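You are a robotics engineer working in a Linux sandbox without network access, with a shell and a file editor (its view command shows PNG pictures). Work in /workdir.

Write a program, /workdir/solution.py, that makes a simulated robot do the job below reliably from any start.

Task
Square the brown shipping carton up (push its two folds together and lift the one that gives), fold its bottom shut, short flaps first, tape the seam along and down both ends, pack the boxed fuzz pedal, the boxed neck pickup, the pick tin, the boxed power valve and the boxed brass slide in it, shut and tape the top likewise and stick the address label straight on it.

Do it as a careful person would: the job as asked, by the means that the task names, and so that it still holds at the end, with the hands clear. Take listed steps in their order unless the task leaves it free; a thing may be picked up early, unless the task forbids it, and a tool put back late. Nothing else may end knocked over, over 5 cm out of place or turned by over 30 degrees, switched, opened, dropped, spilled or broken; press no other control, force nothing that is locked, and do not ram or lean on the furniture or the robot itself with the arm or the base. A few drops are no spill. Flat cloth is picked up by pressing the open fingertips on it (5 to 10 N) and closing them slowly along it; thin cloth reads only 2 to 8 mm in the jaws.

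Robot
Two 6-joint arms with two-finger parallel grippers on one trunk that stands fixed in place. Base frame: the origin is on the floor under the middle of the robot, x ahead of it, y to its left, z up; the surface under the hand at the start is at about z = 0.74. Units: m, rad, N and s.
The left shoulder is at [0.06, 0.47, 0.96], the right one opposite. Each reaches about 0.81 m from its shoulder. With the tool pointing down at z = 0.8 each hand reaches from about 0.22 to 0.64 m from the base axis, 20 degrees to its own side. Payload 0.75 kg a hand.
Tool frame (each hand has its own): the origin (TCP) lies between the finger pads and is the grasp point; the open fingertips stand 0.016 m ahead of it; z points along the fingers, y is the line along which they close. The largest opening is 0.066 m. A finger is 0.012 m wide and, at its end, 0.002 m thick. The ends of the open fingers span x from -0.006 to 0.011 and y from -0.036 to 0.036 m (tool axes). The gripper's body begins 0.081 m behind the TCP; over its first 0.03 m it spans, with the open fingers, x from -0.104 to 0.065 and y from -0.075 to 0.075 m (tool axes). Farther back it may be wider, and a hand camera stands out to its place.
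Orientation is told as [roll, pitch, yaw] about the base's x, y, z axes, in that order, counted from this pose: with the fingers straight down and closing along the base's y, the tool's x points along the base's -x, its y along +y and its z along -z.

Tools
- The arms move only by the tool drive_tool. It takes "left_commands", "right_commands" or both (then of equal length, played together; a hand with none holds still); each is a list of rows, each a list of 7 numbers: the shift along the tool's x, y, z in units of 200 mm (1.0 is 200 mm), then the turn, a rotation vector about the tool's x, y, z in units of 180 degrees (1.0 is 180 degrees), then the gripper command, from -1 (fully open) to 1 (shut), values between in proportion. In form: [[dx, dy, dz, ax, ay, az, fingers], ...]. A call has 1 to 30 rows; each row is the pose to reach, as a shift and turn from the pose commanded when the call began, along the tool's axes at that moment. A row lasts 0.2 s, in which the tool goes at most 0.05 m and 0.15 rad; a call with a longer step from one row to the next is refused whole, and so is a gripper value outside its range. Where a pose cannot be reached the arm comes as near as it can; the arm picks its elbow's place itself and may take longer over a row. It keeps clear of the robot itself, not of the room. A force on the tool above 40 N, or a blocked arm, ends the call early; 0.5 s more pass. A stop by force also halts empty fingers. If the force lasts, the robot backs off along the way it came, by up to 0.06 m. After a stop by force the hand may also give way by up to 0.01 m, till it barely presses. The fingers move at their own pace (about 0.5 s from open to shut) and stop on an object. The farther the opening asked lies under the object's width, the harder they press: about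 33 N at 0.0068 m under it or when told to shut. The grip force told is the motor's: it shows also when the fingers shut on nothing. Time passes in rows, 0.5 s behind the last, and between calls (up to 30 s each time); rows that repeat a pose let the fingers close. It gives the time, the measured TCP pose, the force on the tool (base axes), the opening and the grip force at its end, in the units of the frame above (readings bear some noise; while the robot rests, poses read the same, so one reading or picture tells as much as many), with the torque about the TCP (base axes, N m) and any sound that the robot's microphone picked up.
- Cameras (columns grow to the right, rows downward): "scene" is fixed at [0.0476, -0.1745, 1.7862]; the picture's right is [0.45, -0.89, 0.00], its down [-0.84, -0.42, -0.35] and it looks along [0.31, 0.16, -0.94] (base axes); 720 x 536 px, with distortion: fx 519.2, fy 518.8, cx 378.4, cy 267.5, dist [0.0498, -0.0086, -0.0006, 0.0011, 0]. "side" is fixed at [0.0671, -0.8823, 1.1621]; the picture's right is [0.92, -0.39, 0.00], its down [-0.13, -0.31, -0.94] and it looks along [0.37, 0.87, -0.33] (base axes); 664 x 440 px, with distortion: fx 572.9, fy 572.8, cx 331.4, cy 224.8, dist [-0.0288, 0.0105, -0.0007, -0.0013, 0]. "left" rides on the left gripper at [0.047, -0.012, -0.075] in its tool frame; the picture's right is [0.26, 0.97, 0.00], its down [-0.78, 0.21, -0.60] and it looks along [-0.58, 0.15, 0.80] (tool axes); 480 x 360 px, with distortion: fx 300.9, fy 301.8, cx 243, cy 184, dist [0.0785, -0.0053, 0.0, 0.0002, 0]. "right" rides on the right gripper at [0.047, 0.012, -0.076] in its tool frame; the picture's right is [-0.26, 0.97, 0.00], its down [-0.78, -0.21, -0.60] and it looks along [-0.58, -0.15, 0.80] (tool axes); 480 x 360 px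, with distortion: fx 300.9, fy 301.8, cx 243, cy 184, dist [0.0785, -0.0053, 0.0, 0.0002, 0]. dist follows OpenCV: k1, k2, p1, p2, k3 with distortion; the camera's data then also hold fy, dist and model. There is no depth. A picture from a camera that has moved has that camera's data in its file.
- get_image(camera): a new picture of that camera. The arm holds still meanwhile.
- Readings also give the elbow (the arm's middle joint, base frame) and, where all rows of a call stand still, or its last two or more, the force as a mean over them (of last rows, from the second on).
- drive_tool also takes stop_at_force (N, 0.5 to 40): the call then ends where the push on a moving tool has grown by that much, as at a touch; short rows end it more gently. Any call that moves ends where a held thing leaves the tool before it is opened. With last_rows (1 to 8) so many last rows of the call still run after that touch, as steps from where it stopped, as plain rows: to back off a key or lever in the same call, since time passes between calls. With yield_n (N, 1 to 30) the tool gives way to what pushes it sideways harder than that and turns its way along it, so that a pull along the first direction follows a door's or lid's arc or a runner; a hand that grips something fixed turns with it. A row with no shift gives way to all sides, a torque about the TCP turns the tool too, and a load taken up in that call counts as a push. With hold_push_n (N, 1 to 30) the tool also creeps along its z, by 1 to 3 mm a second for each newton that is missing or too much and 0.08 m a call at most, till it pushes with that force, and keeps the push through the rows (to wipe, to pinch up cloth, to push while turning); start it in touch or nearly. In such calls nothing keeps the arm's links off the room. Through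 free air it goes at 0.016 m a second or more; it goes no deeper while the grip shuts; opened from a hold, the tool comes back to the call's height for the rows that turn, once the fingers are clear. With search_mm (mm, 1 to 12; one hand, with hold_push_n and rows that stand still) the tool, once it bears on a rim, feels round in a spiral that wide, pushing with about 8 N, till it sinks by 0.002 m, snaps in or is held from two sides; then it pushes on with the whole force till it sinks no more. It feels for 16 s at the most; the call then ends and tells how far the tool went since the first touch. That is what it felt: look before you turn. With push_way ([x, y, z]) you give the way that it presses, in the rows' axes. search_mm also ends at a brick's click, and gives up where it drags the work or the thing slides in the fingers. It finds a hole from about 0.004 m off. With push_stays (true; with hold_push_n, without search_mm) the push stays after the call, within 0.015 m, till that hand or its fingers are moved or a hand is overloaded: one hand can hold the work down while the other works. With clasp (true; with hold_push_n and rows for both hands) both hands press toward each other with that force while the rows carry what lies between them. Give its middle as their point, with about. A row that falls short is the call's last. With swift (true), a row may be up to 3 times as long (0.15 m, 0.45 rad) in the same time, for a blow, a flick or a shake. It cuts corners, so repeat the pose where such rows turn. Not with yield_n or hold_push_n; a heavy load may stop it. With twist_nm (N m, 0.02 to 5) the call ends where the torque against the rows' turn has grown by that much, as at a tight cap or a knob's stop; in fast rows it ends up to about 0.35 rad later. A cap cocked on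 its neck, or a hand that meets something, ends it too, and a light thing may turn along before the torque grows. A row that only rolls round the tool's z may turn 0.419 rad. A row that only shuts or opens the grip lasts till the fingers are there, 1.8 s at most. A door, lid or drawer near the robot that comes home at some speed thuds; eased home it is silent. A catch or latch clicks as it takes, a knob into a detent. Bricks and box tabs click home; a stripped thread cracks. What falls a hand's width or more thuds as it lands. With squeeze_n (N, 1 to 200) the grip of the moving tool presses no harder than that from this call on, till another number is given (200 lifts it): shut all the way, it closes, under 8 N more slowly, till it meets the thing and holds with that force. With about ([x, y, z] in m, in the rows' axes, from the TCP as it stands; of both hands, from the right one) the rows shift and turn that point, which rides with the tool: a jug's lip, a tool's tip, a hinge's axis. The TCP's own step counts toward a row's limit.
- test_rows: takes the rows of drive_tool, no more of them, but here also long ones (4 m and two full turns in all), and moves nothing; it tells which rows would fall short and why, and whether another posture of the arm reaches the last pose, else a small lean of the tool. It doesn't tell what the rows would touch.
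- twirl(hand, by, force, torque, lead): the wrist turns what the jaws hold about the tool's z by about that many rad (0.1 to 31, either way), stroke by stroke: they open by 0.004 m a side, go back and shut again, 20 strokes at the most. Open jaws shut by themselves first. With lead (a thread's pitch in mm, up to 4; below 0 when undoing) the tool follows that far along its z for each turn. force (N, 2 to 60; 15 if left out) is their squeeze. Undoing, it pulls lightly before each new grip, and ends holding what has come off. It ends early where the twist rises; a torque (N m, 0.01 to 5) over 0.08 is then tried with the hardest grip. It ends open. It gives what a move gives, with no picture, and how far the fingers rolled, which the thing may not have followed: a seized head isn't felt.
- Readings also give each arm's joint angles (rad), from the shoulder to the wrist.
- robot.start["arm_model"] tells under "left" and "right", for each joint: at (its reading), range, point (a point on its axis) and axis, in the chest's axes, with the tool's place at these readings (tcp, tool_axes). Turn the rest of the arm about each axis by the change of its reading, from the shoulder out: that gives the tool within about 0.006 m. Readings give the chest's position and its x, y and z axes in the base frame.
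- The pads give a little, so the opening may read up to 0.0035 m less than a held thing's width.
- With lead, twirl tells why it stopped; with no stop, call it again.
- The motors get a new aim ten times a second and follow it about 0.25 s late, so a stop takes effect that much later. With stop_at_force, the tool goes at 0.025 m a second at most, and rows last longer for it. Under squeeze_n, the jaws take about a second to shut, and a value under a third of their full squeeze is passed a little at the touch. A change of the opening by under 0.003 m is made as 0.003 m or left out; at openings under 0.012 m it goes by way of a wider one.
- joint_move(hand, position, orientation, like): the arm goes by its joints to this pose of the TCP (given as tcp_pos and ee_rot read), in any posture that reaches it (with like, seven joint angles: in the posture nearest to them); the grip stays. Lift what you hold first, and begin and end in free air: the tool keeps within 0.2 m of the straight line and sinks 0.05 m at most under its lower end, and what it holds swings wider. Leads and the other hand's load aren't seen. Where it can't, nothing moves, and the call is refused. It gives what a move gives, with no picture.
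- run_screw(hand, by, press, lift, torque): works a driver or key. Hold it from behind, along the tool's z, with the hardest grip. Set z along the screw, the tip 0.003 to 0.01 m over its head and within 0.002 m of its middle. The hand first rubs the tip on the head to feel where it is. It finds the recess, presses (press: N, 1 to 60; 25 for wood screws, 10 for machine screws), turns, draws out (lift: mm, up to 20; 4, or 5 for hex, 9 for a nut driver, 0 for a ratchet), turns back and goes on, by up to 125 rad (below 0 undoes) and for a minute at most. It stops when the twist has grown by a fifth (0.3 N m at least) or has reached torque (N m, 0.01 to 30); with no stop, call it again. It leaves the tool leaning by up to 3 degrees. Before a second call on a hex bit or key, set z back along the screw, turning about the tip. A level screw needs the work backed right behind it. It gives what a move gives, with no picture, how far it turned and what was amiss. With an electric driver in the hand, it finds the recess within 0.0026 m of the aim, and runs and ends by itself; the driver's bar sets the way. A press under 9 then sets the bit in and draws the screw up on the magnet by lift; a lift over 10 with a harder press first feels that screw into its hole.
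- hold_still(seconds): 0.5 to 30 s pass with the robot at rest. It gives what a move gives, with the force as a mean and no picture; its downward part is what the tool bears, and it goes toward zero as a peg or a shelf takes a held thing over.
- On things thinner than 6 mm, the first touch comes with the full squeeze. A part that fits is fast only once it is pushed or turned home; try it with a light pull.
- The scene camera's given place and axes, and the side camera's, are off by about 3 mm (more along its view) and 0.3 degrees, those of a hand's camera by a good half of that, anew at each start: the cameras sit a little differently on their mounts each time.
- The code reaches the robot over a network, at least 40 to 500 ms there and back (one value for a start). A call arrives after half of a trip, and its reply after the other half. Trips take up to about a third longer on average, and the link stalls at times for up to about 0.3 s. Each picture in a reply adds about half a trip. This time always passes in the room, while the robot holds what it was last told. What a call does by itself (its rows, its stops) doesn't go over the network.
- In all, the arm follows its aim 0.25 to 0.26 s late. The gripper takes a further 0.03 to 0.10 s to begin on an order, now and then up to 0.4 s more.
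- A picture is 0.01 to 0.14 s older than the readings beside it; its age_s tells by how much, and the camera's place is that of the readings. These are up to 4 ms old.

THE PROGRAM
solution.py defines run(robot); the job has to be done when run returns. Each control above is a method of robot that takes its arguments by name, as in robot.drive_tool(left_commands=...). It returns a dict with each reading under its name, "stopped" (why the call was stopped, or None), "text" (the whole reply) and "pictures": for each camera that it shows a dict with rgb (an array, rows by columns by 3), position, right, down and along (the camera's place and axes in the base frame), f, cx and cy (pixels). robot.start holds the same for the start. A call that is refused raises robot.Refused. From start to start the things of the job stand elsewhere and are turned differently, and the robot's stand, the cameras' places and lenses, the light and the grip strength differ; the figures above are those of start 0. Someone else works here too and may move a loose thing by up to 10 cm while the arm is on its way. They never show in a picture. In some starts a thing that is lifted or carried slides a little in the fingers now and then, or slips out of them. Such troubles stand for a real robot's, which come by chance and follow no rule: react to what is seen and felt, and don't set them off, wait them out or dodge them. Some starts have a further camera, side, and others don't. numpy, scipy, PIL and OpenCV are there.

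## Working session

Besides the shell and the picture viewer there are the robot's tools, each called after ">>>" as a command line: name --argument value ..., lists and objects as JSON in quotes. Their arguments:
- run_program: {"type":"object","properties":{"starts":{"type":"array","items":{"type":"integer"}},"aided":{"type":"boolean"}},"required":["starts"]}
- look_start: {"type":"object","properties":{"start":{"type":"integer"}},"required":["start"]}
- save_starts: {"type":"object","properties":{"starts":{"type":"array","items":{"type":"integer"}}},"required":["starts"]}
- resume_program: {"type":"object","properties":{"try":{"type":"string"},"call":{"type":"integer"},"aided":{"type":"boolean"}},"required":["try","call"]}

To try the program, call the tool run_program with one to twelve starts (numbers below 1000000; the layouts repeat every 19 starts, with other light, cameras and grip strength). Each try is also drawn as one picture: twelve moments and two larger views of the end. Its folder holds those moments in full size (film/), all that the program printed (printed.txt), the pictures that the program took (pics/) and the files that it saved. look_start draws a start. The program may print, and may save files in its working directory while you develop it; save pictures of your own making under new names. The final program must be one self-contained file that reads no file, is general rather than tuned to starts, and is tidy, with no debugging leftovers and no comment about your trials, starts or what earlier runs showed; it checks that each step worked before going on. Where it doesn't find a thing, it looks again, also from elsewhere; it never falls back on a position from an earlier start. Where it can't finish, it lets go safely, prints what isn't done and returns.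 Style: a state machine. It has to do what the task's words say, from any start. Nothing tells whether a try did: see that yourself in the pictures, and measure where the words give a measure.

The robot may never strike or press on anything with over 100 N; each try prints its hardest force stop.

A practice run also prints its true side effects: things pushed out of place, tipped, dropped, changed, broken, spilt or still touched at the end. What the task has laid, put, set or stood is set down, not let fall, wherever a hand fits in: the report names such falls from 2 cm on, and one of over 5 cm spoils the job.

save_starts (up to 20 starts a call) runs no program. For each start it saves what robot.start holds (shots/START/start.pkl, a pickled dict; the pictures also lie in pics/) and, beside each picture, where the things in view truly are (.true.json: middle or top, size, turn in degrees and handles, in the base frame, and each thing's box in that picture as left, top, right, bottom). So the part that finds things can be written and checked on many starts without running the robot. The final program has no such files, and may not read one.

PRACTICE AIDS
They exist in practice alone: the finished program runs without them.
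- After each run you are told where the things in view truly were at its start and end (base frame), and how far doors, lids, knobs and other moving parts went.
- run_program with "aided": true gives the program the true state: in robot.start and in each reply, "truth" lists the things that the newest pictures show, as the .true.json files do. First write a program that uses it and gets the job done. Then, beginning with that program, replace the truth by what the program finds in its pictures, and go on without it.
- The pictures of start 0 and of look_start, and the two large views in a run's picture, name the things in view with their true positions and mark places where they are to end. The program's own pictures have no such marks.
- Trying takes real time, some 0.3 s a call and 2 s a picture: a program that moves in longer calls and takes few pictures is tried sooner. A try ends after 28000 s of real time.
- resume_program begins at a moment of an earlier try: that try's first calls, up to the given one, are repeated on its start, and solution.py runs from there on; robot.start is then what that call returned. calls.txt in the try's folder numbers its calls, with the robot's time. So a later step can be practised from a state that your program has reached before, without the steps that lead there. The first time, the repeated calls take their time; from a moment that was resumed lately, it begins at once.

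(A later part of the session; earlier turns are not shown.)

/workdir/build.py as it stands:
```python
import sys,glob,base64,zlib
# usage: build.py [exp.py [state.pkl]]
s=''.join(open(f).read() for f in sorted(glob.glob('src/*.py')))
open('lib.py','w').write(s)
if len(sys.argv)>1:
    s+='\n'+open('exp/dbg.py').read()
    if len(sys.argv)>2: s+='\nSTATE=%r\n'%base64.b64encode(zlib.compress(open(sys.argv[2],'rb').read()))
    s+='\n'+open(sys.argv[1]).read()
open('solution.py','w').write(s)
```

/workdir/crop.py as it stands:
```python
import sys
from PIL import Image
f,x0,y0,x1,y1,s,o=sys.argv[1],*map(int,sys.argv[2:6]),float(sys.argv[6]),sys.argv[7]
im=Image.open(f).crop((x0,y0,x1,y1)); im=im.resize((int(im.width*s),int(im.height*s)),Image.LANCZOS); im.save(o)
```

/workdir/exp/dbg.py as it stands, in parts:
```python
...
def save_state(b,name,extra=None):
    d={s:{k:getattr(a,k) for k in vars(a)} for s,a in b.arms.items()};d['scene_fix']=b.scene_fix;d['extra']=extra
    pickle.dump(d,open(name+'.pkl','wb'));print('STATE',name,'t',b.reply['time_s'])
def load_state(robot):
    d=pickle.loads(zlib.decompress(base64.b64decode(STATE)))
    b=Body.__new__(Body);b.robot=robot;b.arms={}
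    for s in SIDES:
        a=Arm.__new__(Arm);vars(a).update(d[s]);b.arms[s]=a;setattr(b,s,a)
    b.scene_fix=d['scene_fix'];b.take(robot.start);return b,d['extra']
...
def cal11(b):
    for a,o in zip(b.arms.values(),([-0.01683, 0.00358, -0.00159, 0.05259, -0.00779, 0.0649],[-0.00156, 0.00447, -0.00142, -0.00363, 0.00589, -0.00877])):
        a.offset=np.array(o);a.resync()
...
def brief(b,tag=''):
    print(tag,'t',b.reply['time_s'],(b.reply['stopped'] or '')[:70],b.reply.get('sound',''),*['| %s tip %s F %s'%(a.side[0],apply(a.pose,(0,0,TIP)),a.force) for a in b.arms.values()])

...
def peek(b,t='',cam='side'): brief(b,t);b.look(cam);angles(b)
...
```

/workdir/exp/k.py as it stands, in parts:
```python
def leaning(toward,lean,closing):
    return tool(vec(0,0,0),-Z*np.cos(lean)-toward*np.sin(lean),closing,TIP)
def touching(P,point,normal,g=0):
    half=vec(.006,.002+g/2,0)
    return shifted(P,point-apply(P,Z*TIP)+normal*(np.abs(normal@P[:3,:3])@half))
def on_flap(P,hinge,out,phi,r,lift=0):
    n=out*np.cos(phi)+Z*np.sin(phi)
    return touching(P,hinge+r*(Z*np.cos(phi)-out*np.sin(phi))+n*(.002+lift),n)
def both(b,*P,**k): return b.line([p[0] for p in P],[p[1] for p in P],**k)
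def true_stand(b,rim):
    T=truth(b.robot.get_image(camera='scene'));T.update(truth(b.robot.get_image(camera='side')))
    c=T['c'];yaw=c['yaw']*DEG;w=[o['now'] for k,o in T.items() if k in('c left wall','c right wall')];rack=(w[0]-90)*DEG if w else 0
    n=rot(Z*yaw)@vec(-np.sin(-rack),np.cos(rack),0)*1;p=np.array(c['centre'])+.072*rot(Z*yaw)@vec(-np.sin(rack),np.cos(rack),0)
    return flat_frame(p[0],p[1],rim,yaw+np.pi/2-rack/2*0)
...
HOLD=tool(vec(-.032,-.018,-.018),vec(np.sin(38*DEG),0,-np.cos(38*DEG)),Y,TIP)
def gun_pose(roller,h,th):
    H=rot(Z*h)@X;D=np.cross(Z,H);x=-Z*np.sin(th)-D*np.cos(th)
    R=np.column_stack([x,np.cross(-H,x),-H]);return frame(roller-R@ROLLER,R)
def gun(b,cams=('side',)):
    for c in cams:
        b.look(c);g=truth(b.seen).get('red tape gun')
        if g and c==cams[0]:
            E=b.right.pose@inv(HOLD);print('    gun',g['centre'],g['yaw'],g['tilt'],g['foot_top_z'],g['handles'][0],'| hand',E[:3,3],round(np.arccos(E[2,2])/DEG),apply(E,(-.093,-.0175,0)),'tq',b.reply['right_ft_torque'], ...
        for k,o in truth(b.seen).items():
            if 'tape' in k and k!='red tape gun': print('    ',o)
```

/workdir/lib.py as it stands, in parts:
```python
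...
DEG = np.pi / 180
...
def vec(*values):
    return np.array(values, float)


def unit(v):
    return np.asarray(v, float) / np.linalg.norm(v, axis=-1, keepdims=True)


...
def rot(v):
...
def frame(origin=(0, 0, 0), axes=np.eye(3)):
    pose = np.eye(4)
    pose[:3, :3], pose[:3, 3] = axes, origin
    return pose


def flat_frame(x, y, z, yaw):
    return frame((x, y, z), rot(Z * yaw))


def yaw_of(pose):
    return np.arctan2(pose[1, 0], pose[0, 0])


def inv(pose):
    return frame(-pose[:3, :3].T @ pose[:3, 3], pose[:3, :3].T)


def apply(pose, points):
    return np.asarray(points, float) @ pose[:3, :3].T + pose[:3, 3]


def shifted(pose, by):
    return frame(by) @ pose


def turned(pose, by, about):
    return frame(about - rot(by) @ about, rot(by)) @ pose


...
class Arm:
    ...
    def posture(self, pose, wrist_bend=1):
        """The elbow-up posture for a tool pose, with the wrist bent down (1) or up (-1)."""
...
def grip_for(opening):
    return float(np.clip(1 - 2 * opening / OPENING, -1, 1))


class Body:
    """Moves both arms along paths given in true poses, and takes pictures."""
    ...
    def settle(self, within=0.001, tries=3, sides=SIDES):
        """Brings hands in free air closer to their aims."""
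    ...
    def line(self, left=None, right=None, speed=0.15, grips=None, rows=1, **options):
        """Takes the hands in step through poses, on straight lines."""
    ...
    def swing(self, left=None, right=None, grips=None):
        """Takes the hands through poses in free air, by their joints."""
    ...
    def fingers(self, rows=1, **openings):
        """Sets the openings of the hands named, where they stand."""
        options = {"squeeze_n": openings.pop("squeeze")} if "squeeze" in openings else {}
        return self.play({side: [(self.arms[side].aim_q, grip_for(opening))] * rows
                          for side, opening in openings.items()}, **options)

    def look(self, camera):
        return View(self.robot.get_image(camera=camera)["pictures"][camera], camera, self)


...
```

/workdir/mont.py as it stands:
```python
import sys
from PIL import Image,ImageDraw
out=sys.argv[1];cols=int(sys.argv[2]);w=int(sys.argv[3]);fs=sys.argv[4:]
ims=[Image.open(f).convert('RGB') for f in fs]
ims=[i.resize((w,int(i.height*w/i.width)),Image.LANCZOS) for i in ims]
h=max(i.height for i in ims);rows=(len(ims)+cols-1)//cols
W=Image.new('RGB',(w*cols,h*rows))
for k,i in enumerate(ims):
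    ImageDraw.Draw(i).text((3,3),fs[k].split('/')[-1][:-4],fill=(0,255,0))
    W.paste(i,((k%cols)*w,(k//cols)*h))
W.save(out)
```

>>> run_program --starts '[11]' --aided true

```text
start 11: the program ran to its end; ended at 76 s after 63 calls; force stops 1, the hardest at 46 N; side effects: none; picture: runs/044_start11/film.png
truly, at the start (base frame, m): brown shipping carton middle [0.384, 0.023, 0.742], turned -85.0 degrees; boxed fuzz pedal middle [0.515, 0.307, 0.768], turned -88.0 degrees; brown shipping carton inside top [0.339, 0.019, 0.813], turned -85.0 degrees; boxed neck pickup middle [0.432, 0.312, 0.759], turned -93.0 degrees; pick tin middle [0.35, 0.322, 0.754], turned -85.0 degrees; boxed power valve middle [0.495, 0.209, 0.762], turned 1.0 degrees; boxed brass slide middle [0.365, 0.22, 0.759], turned -4.0 degrees; address label middle [0.362, -0.45, 0.815], turned -90.0 degrees; brown shipping carton back bottom flap middle [0.309, -0.124, 0.751], turned to 0.0 degrees (shut 90.0, open 0.0); order tray middle [0.43, 0.272, 0.746], turned -90.0 degrees; brown shipping carton right bottom flap middle [0.316, -0.153, 0.744], turned to -0.0 degrees (shut 90.0, open 0.0); brown shipping carton front bottom flap middle [0.298, 0.016, 0.742], turned to 0.0 degrees (shut 90.0, open 0.0); brown shipping carton back wall middle [0.395, -0.117, 0.751], turned to 178.0 degrees (shut 90.0, open 0.0); brown shipping carton left bottom flap middle [0.299, 0.046, 0.748], turned to 0.0 degrees (shut 90.0, open 0.0); brown shipping carton left wall middle [0.381, 0.053, 0.748], turned to 2.0 degrees (shut 90.0, open 0.0); brown shipping carton left top flap middle [0.463, 0.06, 0.748], turned to 0.0 degrees (shut 90.0, open 0.0)
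truly, at the end (base frame, m): brown shipping carton middle [0.384, 0.023, 0.742], turned -85.0 degrees; boxed fuzz pedal middle [0.515, 0.307, 0.768], turned -88.0 degrees; brown shipping carton inside top [0.339, 0.019, 0.813], turned -85.0 degrees; boxed neck pickup middle [0.432, 0.312, 0.759], turned -93.0 degrees; pick tin middle [0.35, 0.322, 0.754], turned -85.0 degrees; boxed power valve middle [0.495, 0.209, 0.762], turned 1.0 degrees; boxed brass slide middle [0.365, 0.22, 0.759], turned -4.0 degrees; address label middle [0.361, -0.451, 0.815], turned -89.0 degrees; red tape gun middle [0.456, -0.304, 0.769], turned 4.0 degrees; label feeder middle [0.399, -0.451, 0.777], turned -89.0 degrees; brown shipping carton right wall middle [0.398, -0.147, 0.744], turned to 2.0 degrees (shut 90.0, open 0.0); brown shipping carton right top flap middle [0.48, -0.14, 0.744], turned to -0.0 degrees (shut 90.0, open 0.0); brown shipping carton right bottom flap middle [0.316, -0.153, 0.744], turned to -0.0 degrees (shut 90.0, open 0.0); brown shipping carton back wall middle [0.395, -0.117, 0.751], turned to 178.0 degrees (shut 90.0, open 0.0); brown shipping carton back top flap middle [0.481, -0.109, 0.751], turned to 0.0 degrees (shut 90.0, open 0.0); brown shipping carton back bottom flap middle [0.309, -0.124, 0.751], turned to 0.0 degrees (shut 90.0, open 0.0)
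truly, parts that move: brown shipping carton back bottom flap turns from 90 (shut) to 0 (open) degrees: 0 at the start, 0 to 0 on the way, 0 at the end; brown shipping carton right bottom flap turns from 90 (shut) to 0 (open) degrees: -0 at the start, -0 to -0 on the way, -0 at the end; brown shipping carton front bottom flap turns from 90 (shut) to 0 (open) degrees: 0 at the start, 0 to 0 on the way, 0 at the end; brown shipping carton back wall turns from 90 (shut) to 0 (open) degrees: 178 at the start, 178 to 178 on the way, 178 at the end; brown shipping carton left bottom flap turns from 90 (shut) to 0 (open) degrees: 0 at the start, 0 to 0 on the way, 0 at the end; brown shipping carton left wall turns from 90 (shut) to 0 (open) degrees: 2 at the start, 2 to 2 on the way, 2 at the end; brown shipping carton left top flap turns from 90 (shut) to 0 (open) degrees: 0 at the start, 0 to 0 on the way, 0 at the end; brown shipping carton back top flap turns from 90 (shut) to 0 (open) degrees: 0 at the start, 0 to 0 on the way, 0 at the end
 1.028] F [-0.9  0.7 -0.1] | r tip [ 0.421 -0.314  0.743] F [-1.9 -0.4  1.4]
    gun [0.457, -0.294, 0.769] 3.0 0 [0.74, 0.798] [0.365, -0.316, 0.769] | hand [ 0.457 -0.295  0.768] 0 [ 0.365 -0.317  0.768] tq [-0.06, -0.12, 0.0] 0.0219
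    gun [0.455, -0.296, 0.816] 3.0 1 [0.784, 0.848] [0.363, -0.318, 0.818] | hand [ 0.454 -0.297  0.815] 1 [ 0.362 -0.319  0.816] tq [-0.12, 0.15, 0.05] 0.0219
    gun [0.457, -0.295, 0.818] 3.0 1 [0.786, 0.85] [0.364, -0.317, 0.819] | hand [ 0.454 -0.297  0.815] 1 [ 0.362 -0.319  0.816] tq [-0.12, 0.15, 0.05] 0.0219
at 12 t 25.8   | l tip [0.354 0.215 1.028] F [-0.4  1.1 -0.4] | r tip [ 0.426 -0.316  0.746] F [-0.4 -1.4 -2.3]
    gun [0.455, -0.294, 0.769] 3.0 0 [0.74, 0.798] [0.363, -0.317, 0.769] | hand [ 0.455 -0.295  0.768] 0 [ 0.363 -0.317  0.769] tq [-0.1, -0.05, -0.06] 0.0219
    gun [0.454, -0.294, 0.818] 4.0 0 [0.788, 0.847] [0.362, -0.317, 0.818] | hand [ 0.454 -0.294  0.817] 0 [ 0.362 -0.317  0.818] tq [-0.06, 0.18, -0.06] 0.0219
    gun [0.455, -0.293, 0.82] 4.0 0 [0.79, 0.849] [0.363, -0.316, 0.82] | hand [ 0.454 -0.294  0.817] 0 [ 0.362 -0.317  0.818] tq [-0.06, 0.18, -0.06] 0.0219
at 25 t 43.6   | l tip [0.354 0.215 1.028] F [-0.6  0.4 -0.6] | r tip [ 0.426 -0.313  0.749] F [-3.1 -0.4  3.2]
    gun [0.455, -0.293, 0.769] 3.0 0 [0.74, 0.798] [0.363, -0.315, 0.769] | hand [ 0.455 -0.294  0.769] 0 [ 0.363 -0.317  0.769] tq [0.05, 0.14, 0.15] 0.0219
    gun [0.456, -0.294, 0.807] 4.0 15 [0.739, 0.876] [0.367, -0.317, 0.832] | hand [ 0.454 -0.295  0.815] 1 [ 0.362 -0.319  0.816] tq [-0.02, 0.23, 0.01] 0.0219
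    gun [0.458, -0.293, 0.809] 4.0 15 [0.742, 0.877] [0.369, -0.317, 0.833] | hand [ 0.454 -0.295  0.815] 1 [ 0.362 -0.319  0.816] tq [-0.02, 0.23, 0.01] 0.0219
at 40 t 61.9   | l tip [0.354 0.215 1.027] F [-1.   0.5 -0.2] | r tip [ 0.427 -0.311  0.751] F [0.1 3.5 4.6]
    gun [0.457, -0.291, 0.769] 3.0 0 [0.74, 0.798] [0.364, -0.313, 0.769] | hand [ 0.456 -0.291  0.77 ] 0 [ 0.365 -0.315  0.769] tq [-1.02, 0.12, -0.65] 0.0219
    gun [0.456, -0.299, 0.813] 3.0 3 [0.775, 0.851] [0.364, -0.321, 0.818] | hand [ 0.455 -0.299  0.815] 0 [ 0.364 -0.322  0.815] tq [-0.12, 0.16, -0.05] 0.0218
    gun [0.456, -0.299, 0.813] 3.0 3 [0.775, 0.852] [0.363, -0.321, 0.819] | hand [ 0.455 -0.299  0.815] 0 [ 0.364 -0.322  0.815] tq [-0.12, 0.16, -0.05] 0.0218
  ! 73.0 stopped in row 5 (right hand) : the force on the tool passed its limit at 46 N (the readings are from after the stop); the commanded pose is now the measured one
```

```bash
cd /workdir && sed -i 's/^HOLD=.*/HOLD=tool(vec(-.034,-.018,-.024),vec(np.sin(5*DEG),0,-np.cos(5*DEG)),-Y,TIP)/' exp/k.py && cat exp/k.py - > exp/g2.py <<'E'
def run(robot):
    b=Body(robot);cal11(b)
    G=flat_frame(.457,-.294,.769,3*DEG);P=G@HOLD
    Lp=touching(leaning(Y,30*DEG,Y),vec(.39,.09,.75),Z)
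    b.swing(shifted(Lp,Z*.08),shifted(P,Z*.08),grips=dict(left=1,right=grip_for(.04)));b.settle()
    b.line(shifted(Lp,Z*.01),P,speed=.08,free=True);b.settle();brief(b,'at');gun(b,('side','right'))
    b.line(left=Lp,speed=.04,pushes=dict(left=-Z*8))
    b.fingers(right=0,rows=5);brief(b,'gripped');gun(b)
    W=Z*4.2
    b.line(right=shifted(P,Z*.26),speed=.12,holding=True,pushes=dict(right=W));brief(b,'lifted');gun(b,('side','right'))
    h=65*DEG;R0=vec(.46,-.11,.751+.012);D=rot(Z*h)@Y
    T=lambda r,th:gun_pose(r,h,th*DEG)@HOLD
    b.swing(right=b.right.posture(T(R0+Z*.12,70),-1));brief(b,'swung');gun(b)
    b.line(right=T(R0+Z*.03,70),holding=True,pushes=dict(right=W));brief(b,'turned');gun(b,('side','right'))
    save_state(b,'g2')
    b.line(right=T(R0,70),speed=.05,holding=True,pushes=dict(right=W));brief(b,'touch');gun(b)
    b.line(right=T(R0-Z*.003,70),rows=3,pushes=dict(right=-Z*2),holding=True);brief(b,'press');gun(b)
    for d in(.03,.06,.1):
        b.line(right=T(R0+D*d-Z*.003,70),speed=.05,pushes=dict(right=-Z*2),holding=True);brief(b,'pulled');gun(b)
    b.line(right=T(R0+D*.1+Z*.03,70),speed=.05,holding=True,pushes=dict(right=W));brief(b,'up');gun(b,('side','right','scene'))
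E
python3 build.py exp/g2.py && python3 dry.py
```

```text
dry ok: 34 s, 19 callscall 12 right near singular: q4 2 jump 9 [ 36.   9. 117. -47. -40.  18.]
```

>>> run_program --starts '[11]' --aided true

```text
start 11: the program ran to its end; ended at 31 s after 32 calls; force stops 0; side effects: mo carton left is still touched; mo gun is still touched; picture: runs/045_start11/film.png
truly, at the start (base frame, m): brown shipping carton middle [0.384, 0.023, 0.742], turned -85.0 degrees; boxed fuzz pedal middle [0.515, 0.307, 0.768], turned -88.0 degrees; brown shipping carton inside top [0.339, 0.019, 0.813], turned -85.0 degrees; boxed neck pickup middle [0.432, 0.312, 0.759], turned -93.0 degrees; pick tin middle [0.35, 0.322, 0.754], turned -85.0 degrees; boxed power valve middle [0.495, 0.209, 0.762], turned 1.0 degrees; boxed brass slide middle [0.365, 0.22, 0.759], turned -4.0 degrees; address label middle [0.362, -0.45, 0.815], turned -90.0 degrees; brown shipping carton back bottom flap middle [0.309, -0.124, 0.751], turned to 0.0 degrees (shut 90.0, open 0.0); order tray middle [0.43, 0.272, 0.746], turned -90.0 degrees; brown shipping carton right bottom flap middle [0.316, -0.153, 0.744], turned to -0.0 degrees (shut 90.0, open 0.0); brown shipping carton front bottom flap middle [0.298, 0.016, 0.742], turned to 0.0 degrees (shut 90.0, open 0.0); brown shipping carton back wall middle [0.395, -0.117, 0.751], turned to 178.0 degrees (shut 90.0, open 0.0); brown shipping carton left bottom flap middle [0.299, 0.046, 0.748], turned to 0.0 degrees (shut 90.0, open 0.0); brown shipping carton left wall middle [0.381, 0.053, 0.748], turned to 2.0 degrees (shut 90.0, open 0.0); brown shipping carton left top flap middle [0.463, 0.06, 0.748], turned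 to 0.0 degrees (shut 90.0, open 0.0)
truly, at the end (base frame, m): brown shipping carton middle [0.385, 0.02, 0.742], turned -85.0 degrees; boxed fuzz pedal middle [0.515, 0.307, 0.768], turned -88.0 degrees; brown shipping carton inside top [0.341, 0.017, 0.813], turned -85.0 degrees; boxed neck pickup middle [0.432, 0.312, 0.759], turned -93.0 degrees; pick tin middle [0.35, 0.322, 0.754], turned -85.0 degrees; boxed power valve middle [0.495, 0.209, 0.762], turned 1.0 degrees; boxed brass slide middle [0.365, 0.22, 0.759], turned -4.0 degrees; address label middle [0.362, -0.45, 0.815], turned -90.0 degrees; brown shipping carton left wall middle [0.383, 0.05, 0.748], turned to 2.0 degrees (shut 90.0, open 0.0); red tape gun middle [0.367, -0.063, 0.945], turned -24.0 degrees; brown shipping carton left top flap middle [0.465, 0.057, 0.748], turned to 0.0 degrees (shut 90.0, open 0.0); brown shipping carton left bottom flap middle [0.301, 0.044, 0.748], turned to 0.0 degrees (shut 90.0, open 0.0); brown shipping carton front top flap middle [0.471, 0.027, 0.742], turned to 0.0 degrees (shut 90.0, open 0.0); brown shipping carton front bottom flap middle [0.299, 0.013, 0.742], turned to 0.0 degrees (shut 90.0, open 0.0); order tray middle [0.43, 0.272, 0.746], turned -90.0 degrees; brown shipping carton back wall middle [0.396, -0.119, 0.751], turned to 178.0 degrees (shut 90.0, open 0.0)
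truly, parts that move: brown shipping carton back bottom flap turns from 90 (shut) to 0 (open) degrees: 0 at the start, 0 to 0 on the way, 0 at the end; brown shipping carton right bottom flap turns from 90 (shut) to 0 (open) degrees: -0 at the start, -0 to -0 on the way, -0 at the end; brown shipping carton front bottom flap turns from 90 (shut) to 0 (open) degrees: 0 at the start, 0 to 0 on the way, 0 at the end; brown shipping carton back wall turns from 90 (shut) to 0 (open) degrees: 178 at the start, 178 to 178 on the way, 178 at the end; brown shipping carton left bottom flap turns from 90 (shut) to 0 (open) degrees: 0 at the start, 0 to 0 on the way, 0 at the end; brown shipping carton left wall turns from 90 (shut) to 0 (open) degrees: 2 at the start, 2 to 2 on the way, 2 at the end; brown shipping carton left top flap turns from 90 (shut) to 0 (open) degrees: 0 at the start, 0 to 0 on the way, 0 at the end; brown shipping carton front top flap turns from 90 (shut) to 0 (open) degrees: 0 at the start, 0 to 0 on the way, 0 at the end
0.0219
lifted t 15.2   | l tip [0.387 0.092 0.746] F [-3.6  5.7 10.3] | r tip [ 0.421 -0.313  1.   ] F [ 1.7 -0.4 -6.8]
    gun [0.454, -0.293, 1.024] 3.0 1 [0.993, 1.055] [0.362, -0.316, 1.025] | hand [ 0.454 -0.294  1.024] 0 [ 0.362 -0.316  1.024] tq [-0.06, 0.2, -0.04] 0.0219
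swung t 21.0   | l tip [0.387 0.092 0.746] F [-2.8  3.4  9.5] | r tip [ 0.44  -0.076  1.045] F [-0.2  0.  -1.3]
    gun [0.455, -0.107, 1.022] -28.0 89 [0.856, 1.188] [0.412, -0.085, 1.104] | hand [ 0.455 -0.11   1.02 ] 88 [ 0.413 -0.088  1.102] tq [0.02, 0.16, -0.07] 0.0219
turned t 22.3   | l tip [0.387 0.092 0.746] F [-2.5  3.2 10.2] | r tip [ 0.444 -0.073  0.974] F [ 1.8  0.  -2. ]
    gun [0.461, -0.103, 0.95] -22.0 91 [0.784, 1.116] [0.416, -0.084, 1.032] | hand [ 0.46  -0.106  0.949] 90 [ 0.416 -0.086  1.03 ] tq [0.03, 0.22, -0.02] 0.0219
STATE g2 t 22.3
touch t 23.6   | l tip [0.387 0.092 0.746] F [-2.5  4.1  9.6] | r tip [ 0.443 -0.073  0.944] F [ 1.6 -0.5 -1.3]
    gun [0.46, -0.103, 0.919] -22.0 91 [0.753, 1.085] [0.415, -0.084, 1.001] | hand [ 0.459 -0.106  0.918] 90 [ 0.415 -0.086  1.   ] tq [-0.01, 0.24, -0.01] 0.0219
press t 24.9   | l tip [0.388 0.092 0.746] F [-3.4  2.6  8.7] | r tip [ 0.442 -0.073  0.939] F [-0.8 -0.9  4.5]
    gun [0.458, -0.103, 0.915] -22.0 91 [0.749, 1.081] [0.413, -0.084, 0.996] | hand [ 0.458 -0.106  0.913] 91 [ 0.413 -0.087  0.994] tq [-0.28, 0.12, -0.06] 0.0219
pulled t 26.2   | l tip [0.388 0.092 0.746] F [-3.2  3.6  9.4] | r tip [ 0.417 -0.061  0.939] F [ 4.8  3.2 -2.5]
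    gun [0.434, -0.092, 0.915] -23.0 91 [0.749, 1.081] [0.389, -0.073, 0.996] | hand [ 0.433 -0.095  0.913] 91 [ 0.389 -0.075  0.994] tq [0.02, -0.05, 0.08] 0.0219
pulled t 27.5   | l tip [0.388 0.092 0.746] F [-3.4  4.1  9.9] | r tip [ 0.391 -0.049  0.939] F [ 3.5  3.7 -1.8]
    gun [0.407, -0.08, 0.915] -23.0 91 [0.749, 1.081] [0.362, -0.06, 0.996] | hand [ 0.407 -0.083  0.913] 91 [ 0.362 -0.063  0.994] tq [-0.1, -0.01, 0.12] 0.0219
pulled t 29.0   | l tip [0.388 0.092 0.746] F [-3.2  2.6 10. ] | r tip [ 0.354 -0.031  0.939] F [ 3.2  3.8 -0.7]
    gun [0.37, -0.062, 0.915] -23.0 91 [0.749, 1.081] [0.325, -0.042, 0.996] | hand [ 0.37  -0.065  0.913] 90 [ 0.325 -0.045  0.994] tq [-0.12, 0.05, 0.07] 0.0219
up t 30.4   | l tip [0.388 0.092 0.746] F [-3.3  4.2  9.1] | r tip [ 0.352 -0.032  0.969] F [-0.4 -0.1 -8.6]
    gun [0.367, -0.063, 0.945] -24.0 90 [0.779, 1.11] [0.323, -0.043, 1.027] | hand [ 0.367 -0.066  0.944] 90 [ 0.323 -0.045  1.025] tq [0.16, 0.07, 0.03] 0.0219
```

```bash
cd /workdir && p=runs/045_start11/pics; ls $p/*.png | tail -5 | xargs -n1 basename | tr '\n' ' '; python3 mont.py v/m.png 2 660 $p/030_side.png $p/032_scene.png
```

```text
030_side.png 032_side.png 034_side.png 035_right.png 036_scene.png Traceback (most recent call last):
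  File "/workdir/mont.py", line 4, in <module>
    ims=[Image.open(f).convert('RGB') for f in fs]
         ~~~~~~~~~~^^^
    fp = builtins.open(filename, "rb")
FileNotFoundError: [Errno 2] No such file or directory: 'runs/045_start11/pics/032_scene.png'
```

View /workdir/v/m.png

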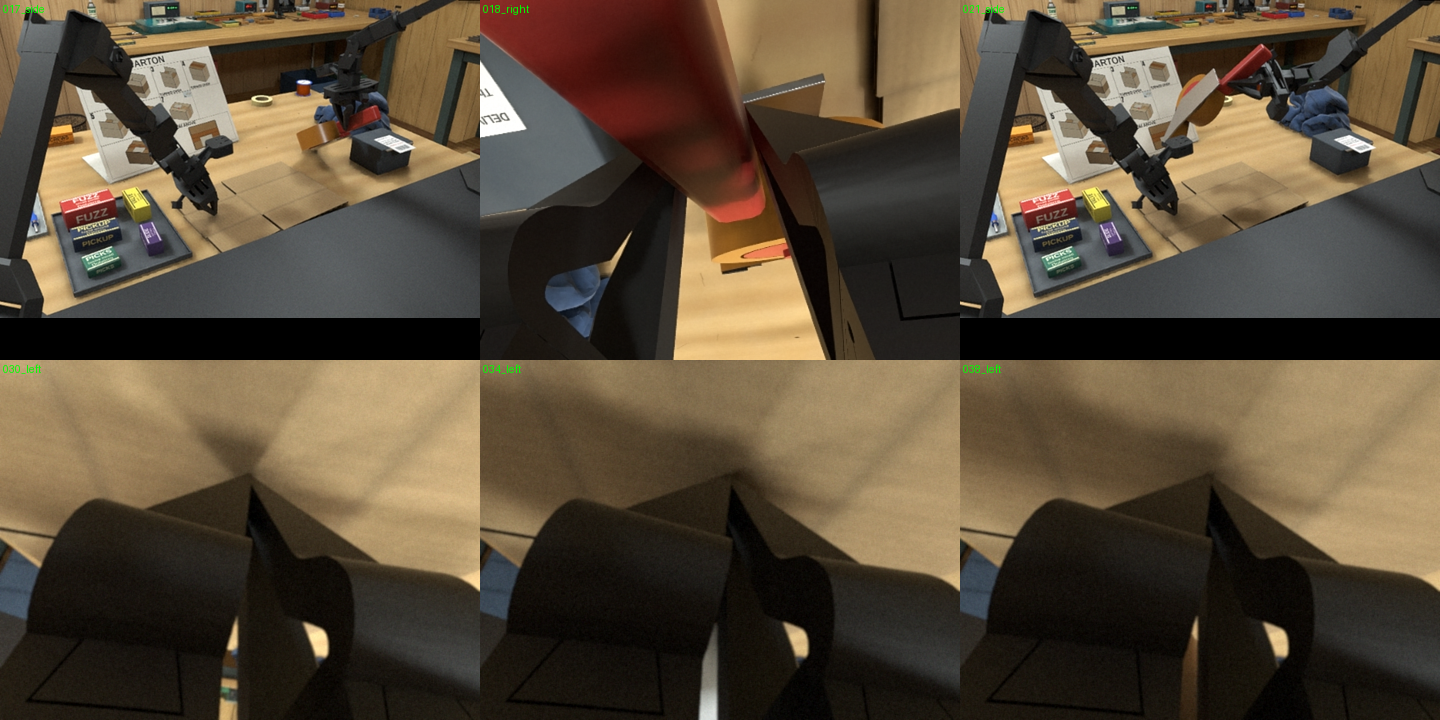

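```bash
cd /workdir && p=runs/045_start11/pics; python3 crop.py $p/034_side.png 280 60 580 330 2 v/a.png; python3 crop.py $p/032_side.png 280 60 580 330 2 v/b.png; python3 mont.py v/m.png 2 560 v/b.png v/a.png
```

```text
(no output)
```

View /workdir/v/m.png

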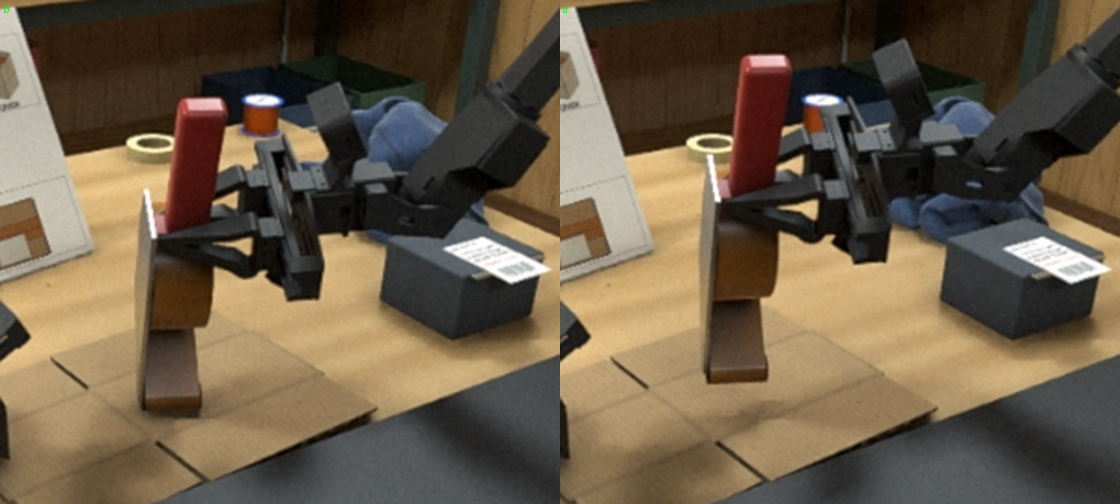

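```bash
cd /workdir && p=runs/045_start11/pics; python3 crop.py $p/036_scene.png 330 100 660 380 2.4 v/a.png; cat runs/045_start11/calls.txt | tail -12 | cut -c1-200
```

```text
21 24.9 s drive_tool
22 25.0 s get_image
23 26.2 s drive_tool
24 26.3 s get_image
25 27.5 s drive_tool
26 27.6 s get_image
27 29.0 s drive_tool
28 29.0 s get_image
29 30.4 s drive_tool
30 30.5 s get_image
31 30.6 s get_image
32 30.7 s get_image
```

View /workdir/v/a.png

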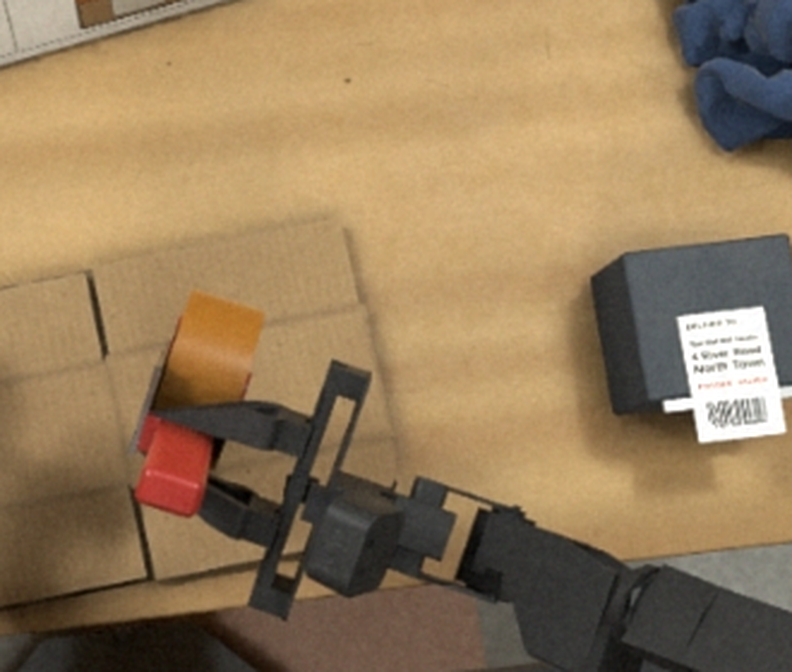

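```bash
cd /workdir && grep -n "" runs/045_start11/calls.txt | sed -n 12,20p; cp runs/045_start11/g2.pkl . ; cat exp/k.py - > exp/g4.py <<'E'
def gaze(target,along,dist,up=Z):
    al=unit(along);arm_cam=np.array(CAM)
    r=unit(np.cross(al,up));C=frame(target-al*dist,np.column_stack([r,np.cross(al,r),al]));return C@inv(arm_cam)
def run(robot):
    global CAM
    b,e=load_state(robot);CAM=b.left.camera
    W=Z*4.2;h=65*DEG;D=rot(Z*h)@Y;H=rot(Z*h)@X
    T=lambda r,th:gun_pose(r,h,th*DEG)@HOLD
    for k,(th,F) in enumerate(((45,8),(25,8),(60,15))):
        R0=vec(.48,-.03-.055*k,.751+.012)
        b.line(right=T(R0+Z*.03,th),holding=True,pushes=dict(right=W))
        b.line(right=T(R0,th),speed=.05,holding=True,pushes=dict(right=W))
        def press(p,d,**k):
            P=T(p,th);arm=T(p,th)[:3,3]-p
            P=turned(P,np.cross(-arm,-Z*F)/14,P[:3,3])
            b.line(right=P,pushes=dict(right=W-Z*F),holding=True,**k)
        press(R0,0,rows=5);brief(b,'press');gun(b)
        press(R0+D*.08,0,speed=.04);brief(b,'pulled');gun(b)
        b.line(right=T(R0+D*.08+Z*.04,th),speed=.05,holding=True,pushes=dict(right=W));brief(b,'up');gun(b,('side','scene'))
    R=vec(.40,-.05,.9)
    b.line(shifted(b.left.aim,Z*.15+Y*.1),T(R,45),holding=True,pushes=dict(right=W));b.look('scene')
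    for al in(vec(.1,-1,-.9),vec(.6,-1,-.5)):
        b.swing(left=gaze(R,al,.17),grips=dict(left=-1));b.look('left')
E
python3 build.py exp/g4.py g2.pkl && python3 dry.py
```

```text
12:12 15.2 s get_image
13:13 15.3 s get_image
14:14 21.0 s drive_tool
15:15 21.0 s get_image
16:16 22.3 s drive_tool
17:17 22.3 s get_image
18:18 22.4 s get_image
19:19 23.6 s drive_tool
20:20 23.7 s get_image
dry ok: 34 s, 18 calls
```

>>> resume_program --try "045_start11" --call 18 --aided true

```text
start 11: the program ran to its end; ended at 57 s after 33 calls; force stops 0; side effects: mo gun is still touched; picture: runs/046_start11/film.png
truly, at the start (base frame, m): brown shipping carton middle [0.384, 0.023, 0.742], turned -85.0 degrees; boxed fuzz pedal middle [0.515, 0.307, 0.768], turned -88.0 degrees; brown shipping carton inside top [0.339, 0.019, 0.813], turned -85.0 degrees; boxed neck pickup middle [0.432, 0.312, 0.759], turned -93.0 degrees; pick tin middle [0.35, 0.322, 0.754], turned -85.0 degrees; boxed power valve middle [0.495, 0.209, 0.762], turned 1.0 degrees; boxed brass slide middle [0.365, 0.22, 0.759], turned -4.0 degrees; address label middle [0.362, -0.45, 0.815], turned -90.0 degrees; brown shipping carton back bottom flap middle [0.309, -0.124, 0.751], turned to 0.0 degrees (shut 90.0, open 0.0); order tray middle [0.43, 0.272, 0.746], turned -90.0 degrees; brown shipping carton right bottom flap middle [0.316, -0.153, 0.744], turned to -0.0 degrees (shut 90.0, open 0.0); brown shipping carton front bottom flap middle [0.298, 0.016, 0.742], turned to 0.0 degrees (shut 90.0, open 0.0); brown shipping carton back wall middle [0.395, -0.117, 0.751], turned to 178.0 degrees (shut 90.0, open 0.0); brown shipping carton left bottom flap middle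 [0.299, 0.046, 0.748], turned to 0.0 degrees (shut 90.0, open 0.0); brown shipping carton left wall middle [0.381, 0.053, 0.748], turned to 2.0 degrees (shut 90.0, open 0.0); brown shipping carton left top flap middle [0.463, 0.06, 0.748], turned to 0.0 degrees (shut 90.0, open 0.0)
truly, at the end (base frame, m): brown shipping carton middle [0.385, 0.021, 0.742], turned -85.0 degrees; boxed fuzz pedal middle [0.515, 0.307, 0.768], turned -88.0 degrees; brown shipping carton inside top [0.34, 0.017, 0.813], turned -85.0 degrees; boxed neck pickup middle [0.432, 0.312, 0.759], turned -93.0 degrees; pick tin middle [0.35, 0.322, 0.754], turned -85.0 degrees; boxed power valve middle [0.495, 0.209, 0.762], turned 1.0 degrees; boxed brass slide middle [0.365, 0.22, 0.759], turned -4.0 degrees; address label middle [0.362, -0.45, 0.815], turned -90.0 degrees; red tape gun middle [0.341, -0.019, 1.038], turned -23.0 degrees; brown shipping carton left wall middle [0.382, 0.051, 0.748], turned to 2.0 degrees (shut 90.0, open 0.0); brown shipping carton left bottom flap middle [0.3, 0.044, 0.748], turned to 0.0 degrees (shut 90.0, open 0.0); brown shipping carton front bottom flap middle [0.299, 0.014, 0.742], turned to 0.0 degrees (shut 90.0, open 0.0); brown shipping carton left top flap middle [0.465, 0.057, 0.748], turned to 0.3 degrees (shut 90.0, open 0.0); brown shipping carton front top flap middle [0.471, 0.028, 0.742], turned to 0.0 degrees (shut 90.0, open 0.0); brown shipping carton back wall middle [0.396, -0.119, 0.751], turned to 178.0 degrees (shut 90.0, open 0.0); brown shipping carton back bottom flap middle [0.31, -0.126, 0.751], turned to 0.0 degrees (shut 90.0, open 0.0)
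truly, parts that move: brown shipping carton back bottom flap turns from 90 (shut) to 0 (open) degrees: 0 at the start, 0 to 0 on the way, 0 at the end; brown shipping carton right bottom flap turns from 90 (shut) to 0 (open) degrees: -0 at the start, -0 to -0 on the way, -0 at the end; brown shipping carton front bottom flap turns from 90 (shut) to 0 (open) degrees: 0 at the start, 0 to 0 on the way, 0 at the end; brown shipping carton back wall turns from 90 (shut) to 0 (open) degrees: 178 at the start, 178 to 178 on the way, 178 at the end; brown shipping carton left bottom flap turns from 90 (shut) to 0 (open) degrees: 0 at the start, 0 to 0 on the way, 0 at the end; brown shipping carton left wall turns from 90 (shut) to 0 (open) degrees: 2 at the start, 2 to 2 on the way, 2 at the end; brown shipping carton left top flap turns from 90 (shut) to 0 (open) degrees: 0 at the start, 0 to 0.3 on the way, 0.3 at the end; brown shipping carton front top flap turns from 90 (shut) to 0 (open) degrees: 0 at the start, 0 to 0 on the way, 0 at the end
press t 27.0   | l tip [0.388 0.092 0.746] F [-3.1  4.2  8.6] | r tip [0.399 0.037 0.911] F [-2.7 -2.4  5.9]
    gun [0.422, 0.004, 0.9] -24.0 90 [0.747, 1.054] [0.351, 0.035, 0.955] | hand [0.422 0.    0.899] 91 [0.352 0.032 0.954] tq [-0.33, -0.61, 0.05] 0.0219
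pulled t 29.7   | l tip [0.388 0.092 0.746] F [-3.7  3.7  9.4] | r tip [0.329 0.069 0.909] F [3.1 3.9 0.1]
    gun [0.351, 0.034, 0.899] -26.0 89 [0.746, 1.053] [0.281, 0.068, 0.953] | hand [0.352 0.031 0.897] 90 [0.282 0.064 0.952] tq [-0.36, -0.42, 0.07] 0.0221
up t 31.2   | l tip [0.388 0.092 0.746] F [-3.   4.6 10.4] | r tip [0.327 0.069 0.947] F [ 2.1  3.4 -8.9]
    gun [0.349, 0.035, 0.937] -26.0 89 [0.784, 1.09] [0.278, 0.069, 0.99] | hand [0.35  0.032 0.936] 90 [0.279 0.065 0.989] tq [0.2, 0.21, 0.01] 0.0219
press t 35.6   | l tip [0.388 0.092 0.746] F [-2.   2.8  9.2] | r tip [0.36  0.001 0.869] F [-0.9 -0.2  3. ]
    gun [0.385, -0.034, 0.871] -25.0 90 [0.748, 0.994] [0.302, 0.005, 0.896] | hand [ 0.385 -0.037  0.869] 90 [0.303 0.    0.897] tq [-0.4, -0.69, 0.03] 0.0222
pulled t 38.3   | l tip [0.388 0.092 0.746] F [-3.2  3.6  9.6] | r tip [0.289 0.033 0.867] F [-0.5 -2.7  3.1]
    gun [0.314, -0.003, 0.869] -25.0 90 [0.748, 0.99] [0.23, 0.036, 0.893] | hand [ 0.314 -0.005  0.867] 90 [0.232 0.032 0.895] tq [-0.21, -0.41, 0.05] 0.0224
up t 39.9   | l tip [0.388 0.091 0.746] F [-3.   3.   9.6] | r tip [0.289 0.034 0.906] F [ 1.6  3.9 -9.3]
    gun [0.314, -0.001, 0.908] -24.0 91 [0.787, 1.028] [0.23, 0.037, 0.931] | hand [ 0.314 -0.004  0.908] 90 [0.231 0.035 0.931] tq [0.26, 0.24, 0.0] 0.0219
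press t 44.8   | l tip [0.388 0.091 0.746] F [-1.8  2.5  7.7] | r tip [ 0.435 -0.09   0.933] F [-1.2  0.3 10.4]
    gun [0.454, -0.121, 0.912] -23.0 90 [0.748, 1.077] [0.399, -0.097, 0.985] | hand [ 0.454 -0.124  0.911] 91 [ 0.4   -0.101  0.985] tq [-0.36, -0.62, 0.02] 0.0221
pulled t 47.5   | l tip [0.388 0.091 0.746] F [-0.8  2.8  8.8] | r tip [ 0.365 -0.06   0.93 ] F [3.2 0.7 5.5]
    gun [0.385, -0.093, 0.911] -25.0 90 [0.747, 1.075] [0.328, -0.066, 0.983] | hand [ 0.384 -0.095  0.908] 91 [ 0.33  -0.071  0.982] tq [-0.19, -0.55, 0.02] 0.0226
up t 49.0   | l tip [0.388 0.091 0.746] F [-1.8  3.3  9.8] | r tip [ 0.364 -0.058  0.971] F [ 0.6 -1.3 -8.2]
    gun [0.384, -0.09, 0.951] -23.0 91 [0.786, 1.115] [0.327, -0.065, 1.023] | hand [ 0.383 -0.093  0.95 ] 90 [ 0.327 -0.067  1.022] tq [0.19, 0.2, 0.04] 0.0219
```

```bash
cd /workdir && p=runs/046_start11/pics; f=$(ls $p/*scene.png | tail -1); l=$(ls $p/*left.png | tail -2); s=$(ls $p/*side.png | tail -1); python3 crop.py $f 300 100 660 370 1.5 v/a.png; python3 crop.py $s 260 120 560 345 1.8 v/b.png; python3 mont.py v/m.png 2 540 v/a.png v/b.png $l
```

```text
(no output)
```

View /workdir/v/m.png

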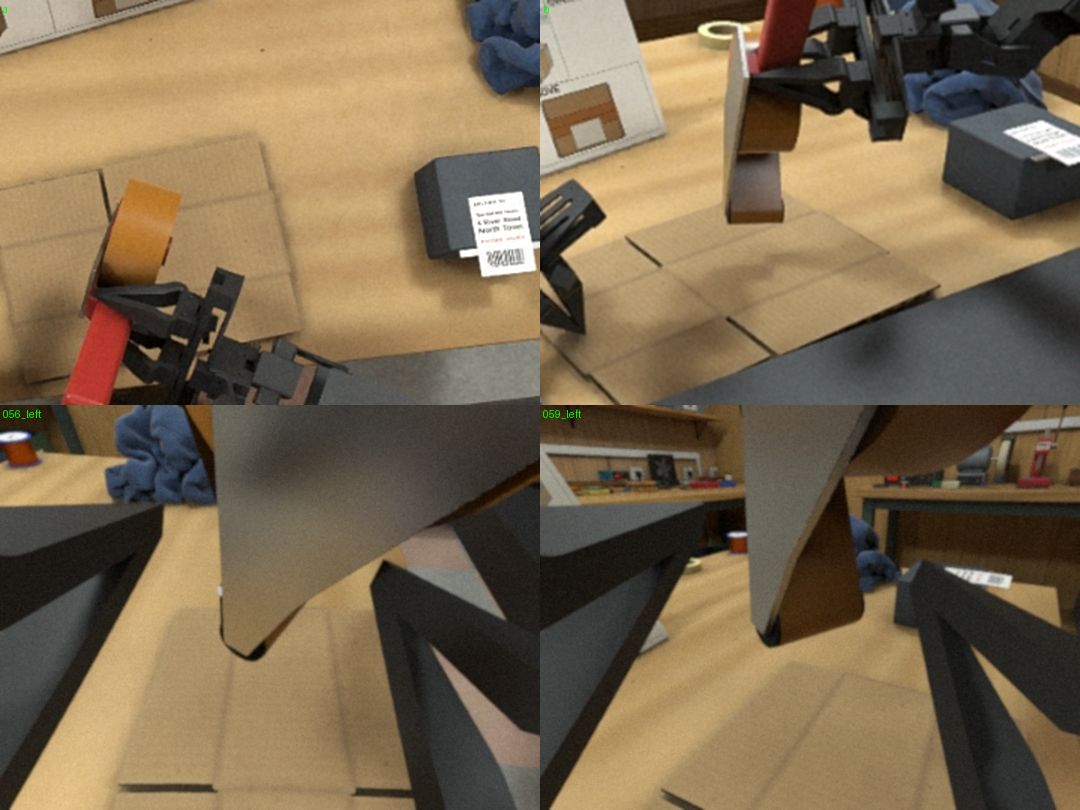

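```bash
cd /workdir && cat exp/k.py - > exp/t8.py <<'E'
def run(robot):
    b,e=load_state(robot)
    S=true_stand(b,.912);f,a=S[:3,0],S[:3,1]
    def F(phi,lift=0,r=.055): return [on_flap(leaning(s*a,30*DEG,a),apply(S,(0,s*.102,-.004)),s*a,phi*DEG,r,lift) for s in(1,-1)]
    b.line(shifted(b.left.aim,Z*.15+a*.05),shifted(b.right.aim,Z*.15-a*.05),free=True)
    b.swing(*[shifted(p,Z*.05) for p in F(0,.08)],grips=dict(left=1,right=1))
    both(b,F(0,.03),free=True);b.settle()
    both(b,*[F(p,0,.055-.015*p/120) for p in range(0,121,15)],speed=.08,pushes=dict(left=-Z*3,right=-Z*3));peek(b,'120')
    both(b,F(90,.002,.045),F(55,.02,.05),speed=.12,free=True)
    S=true_stand(b,.912);f,a=S[:3,0],S[:3,1];print(S[:3,3],yaw_of(S)/DEG)
    LEAN=40*DEG;YT=.067
    def I(psi,z,back=0):
        out=[]
        for s in(1,-1):
            P=touching(leaning(s*a,LEAN,-s*f),apply(S,(-.072,s*YT,z+back)),Z);out.append(turned(P,a*psi*DEG,apply(S,(-.072,0,0))))
        return out
    def O(phi,psi,g,r=.045,lift=0):
        return [on_flap(turned(leaning(s*a,LEAN,-s*f),a*psi*DEG,0*a),apply(S,(-.072,s*YT,0)),-f,phi*DEG,r,lift)@frame((0,-s*g/2,0)) for s in(1,-1)]
    G=lambda *g:dict(left=[grip_for(v) for v in g],right=[grip_for(v) for v in g])
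    away=lambda P,d:[shifted(p,s*a*d) for p,s in zip(P,(1,-1))]
    both(b,away(F(55,.02,.05),.06),away(I(0,.05),.07),grips=G(.03,.03),free=True)
    both(b,I(0,.045),speed=.08,free=True);b.settle();peek(b,'astride');save_state(b,'t8a',S)
    down=dict(left=-Z*4,right=-Z*4)
    both(b,I(0,-.006),speed=.06,pushes=down);peek(b,'down')
    both(b,I(10,-.006),I(20,-.006),I(32,-.006),speed=.08,grips=G(.024,.018,.014),pushes=down);peek(b,'32')
    both(b,I(45,-.006),I(60,-.006),speed=.08,grips=G(.014,.014),pushes=down);peek(b,'60')
    both(b,I(56,-.006,.045),speed=.05,grips=G(.016),pushes=dict(left=-Z*2,right=-Z*2));peek(b,'back')
    both(b,O(54,40,.028),O(60,20,.045),speed=.1,grips=G(.028,.045),pushes=dict(left=-Z*3,right=-Z*3));peek(b,'O60')
    both(b,O(75,8,.05),O(92,0,.05),speed=.06,grips=G(.05,.05),pushes=down);peek(b,'O90');save_state(b,'t8b',S)
    both(b,O(70,0,.05,lift=.002),O(40,0,.05,.05,lift=.02),speed=.06,free=True);peek(b,'off')
    peek(b,'','scene')
E
python3 build.py exp/t8.py t1.pkl && python3 dry.py
```

```text
dry ok: 38 s, 20 callscall 2 left near singular: q4 0 jump 20 [40.  6. 93. 22. 62. 30.]
call 2 right near singular: q4 1 jump 17 [19.  1. 99. 31. 73.  7.]
```

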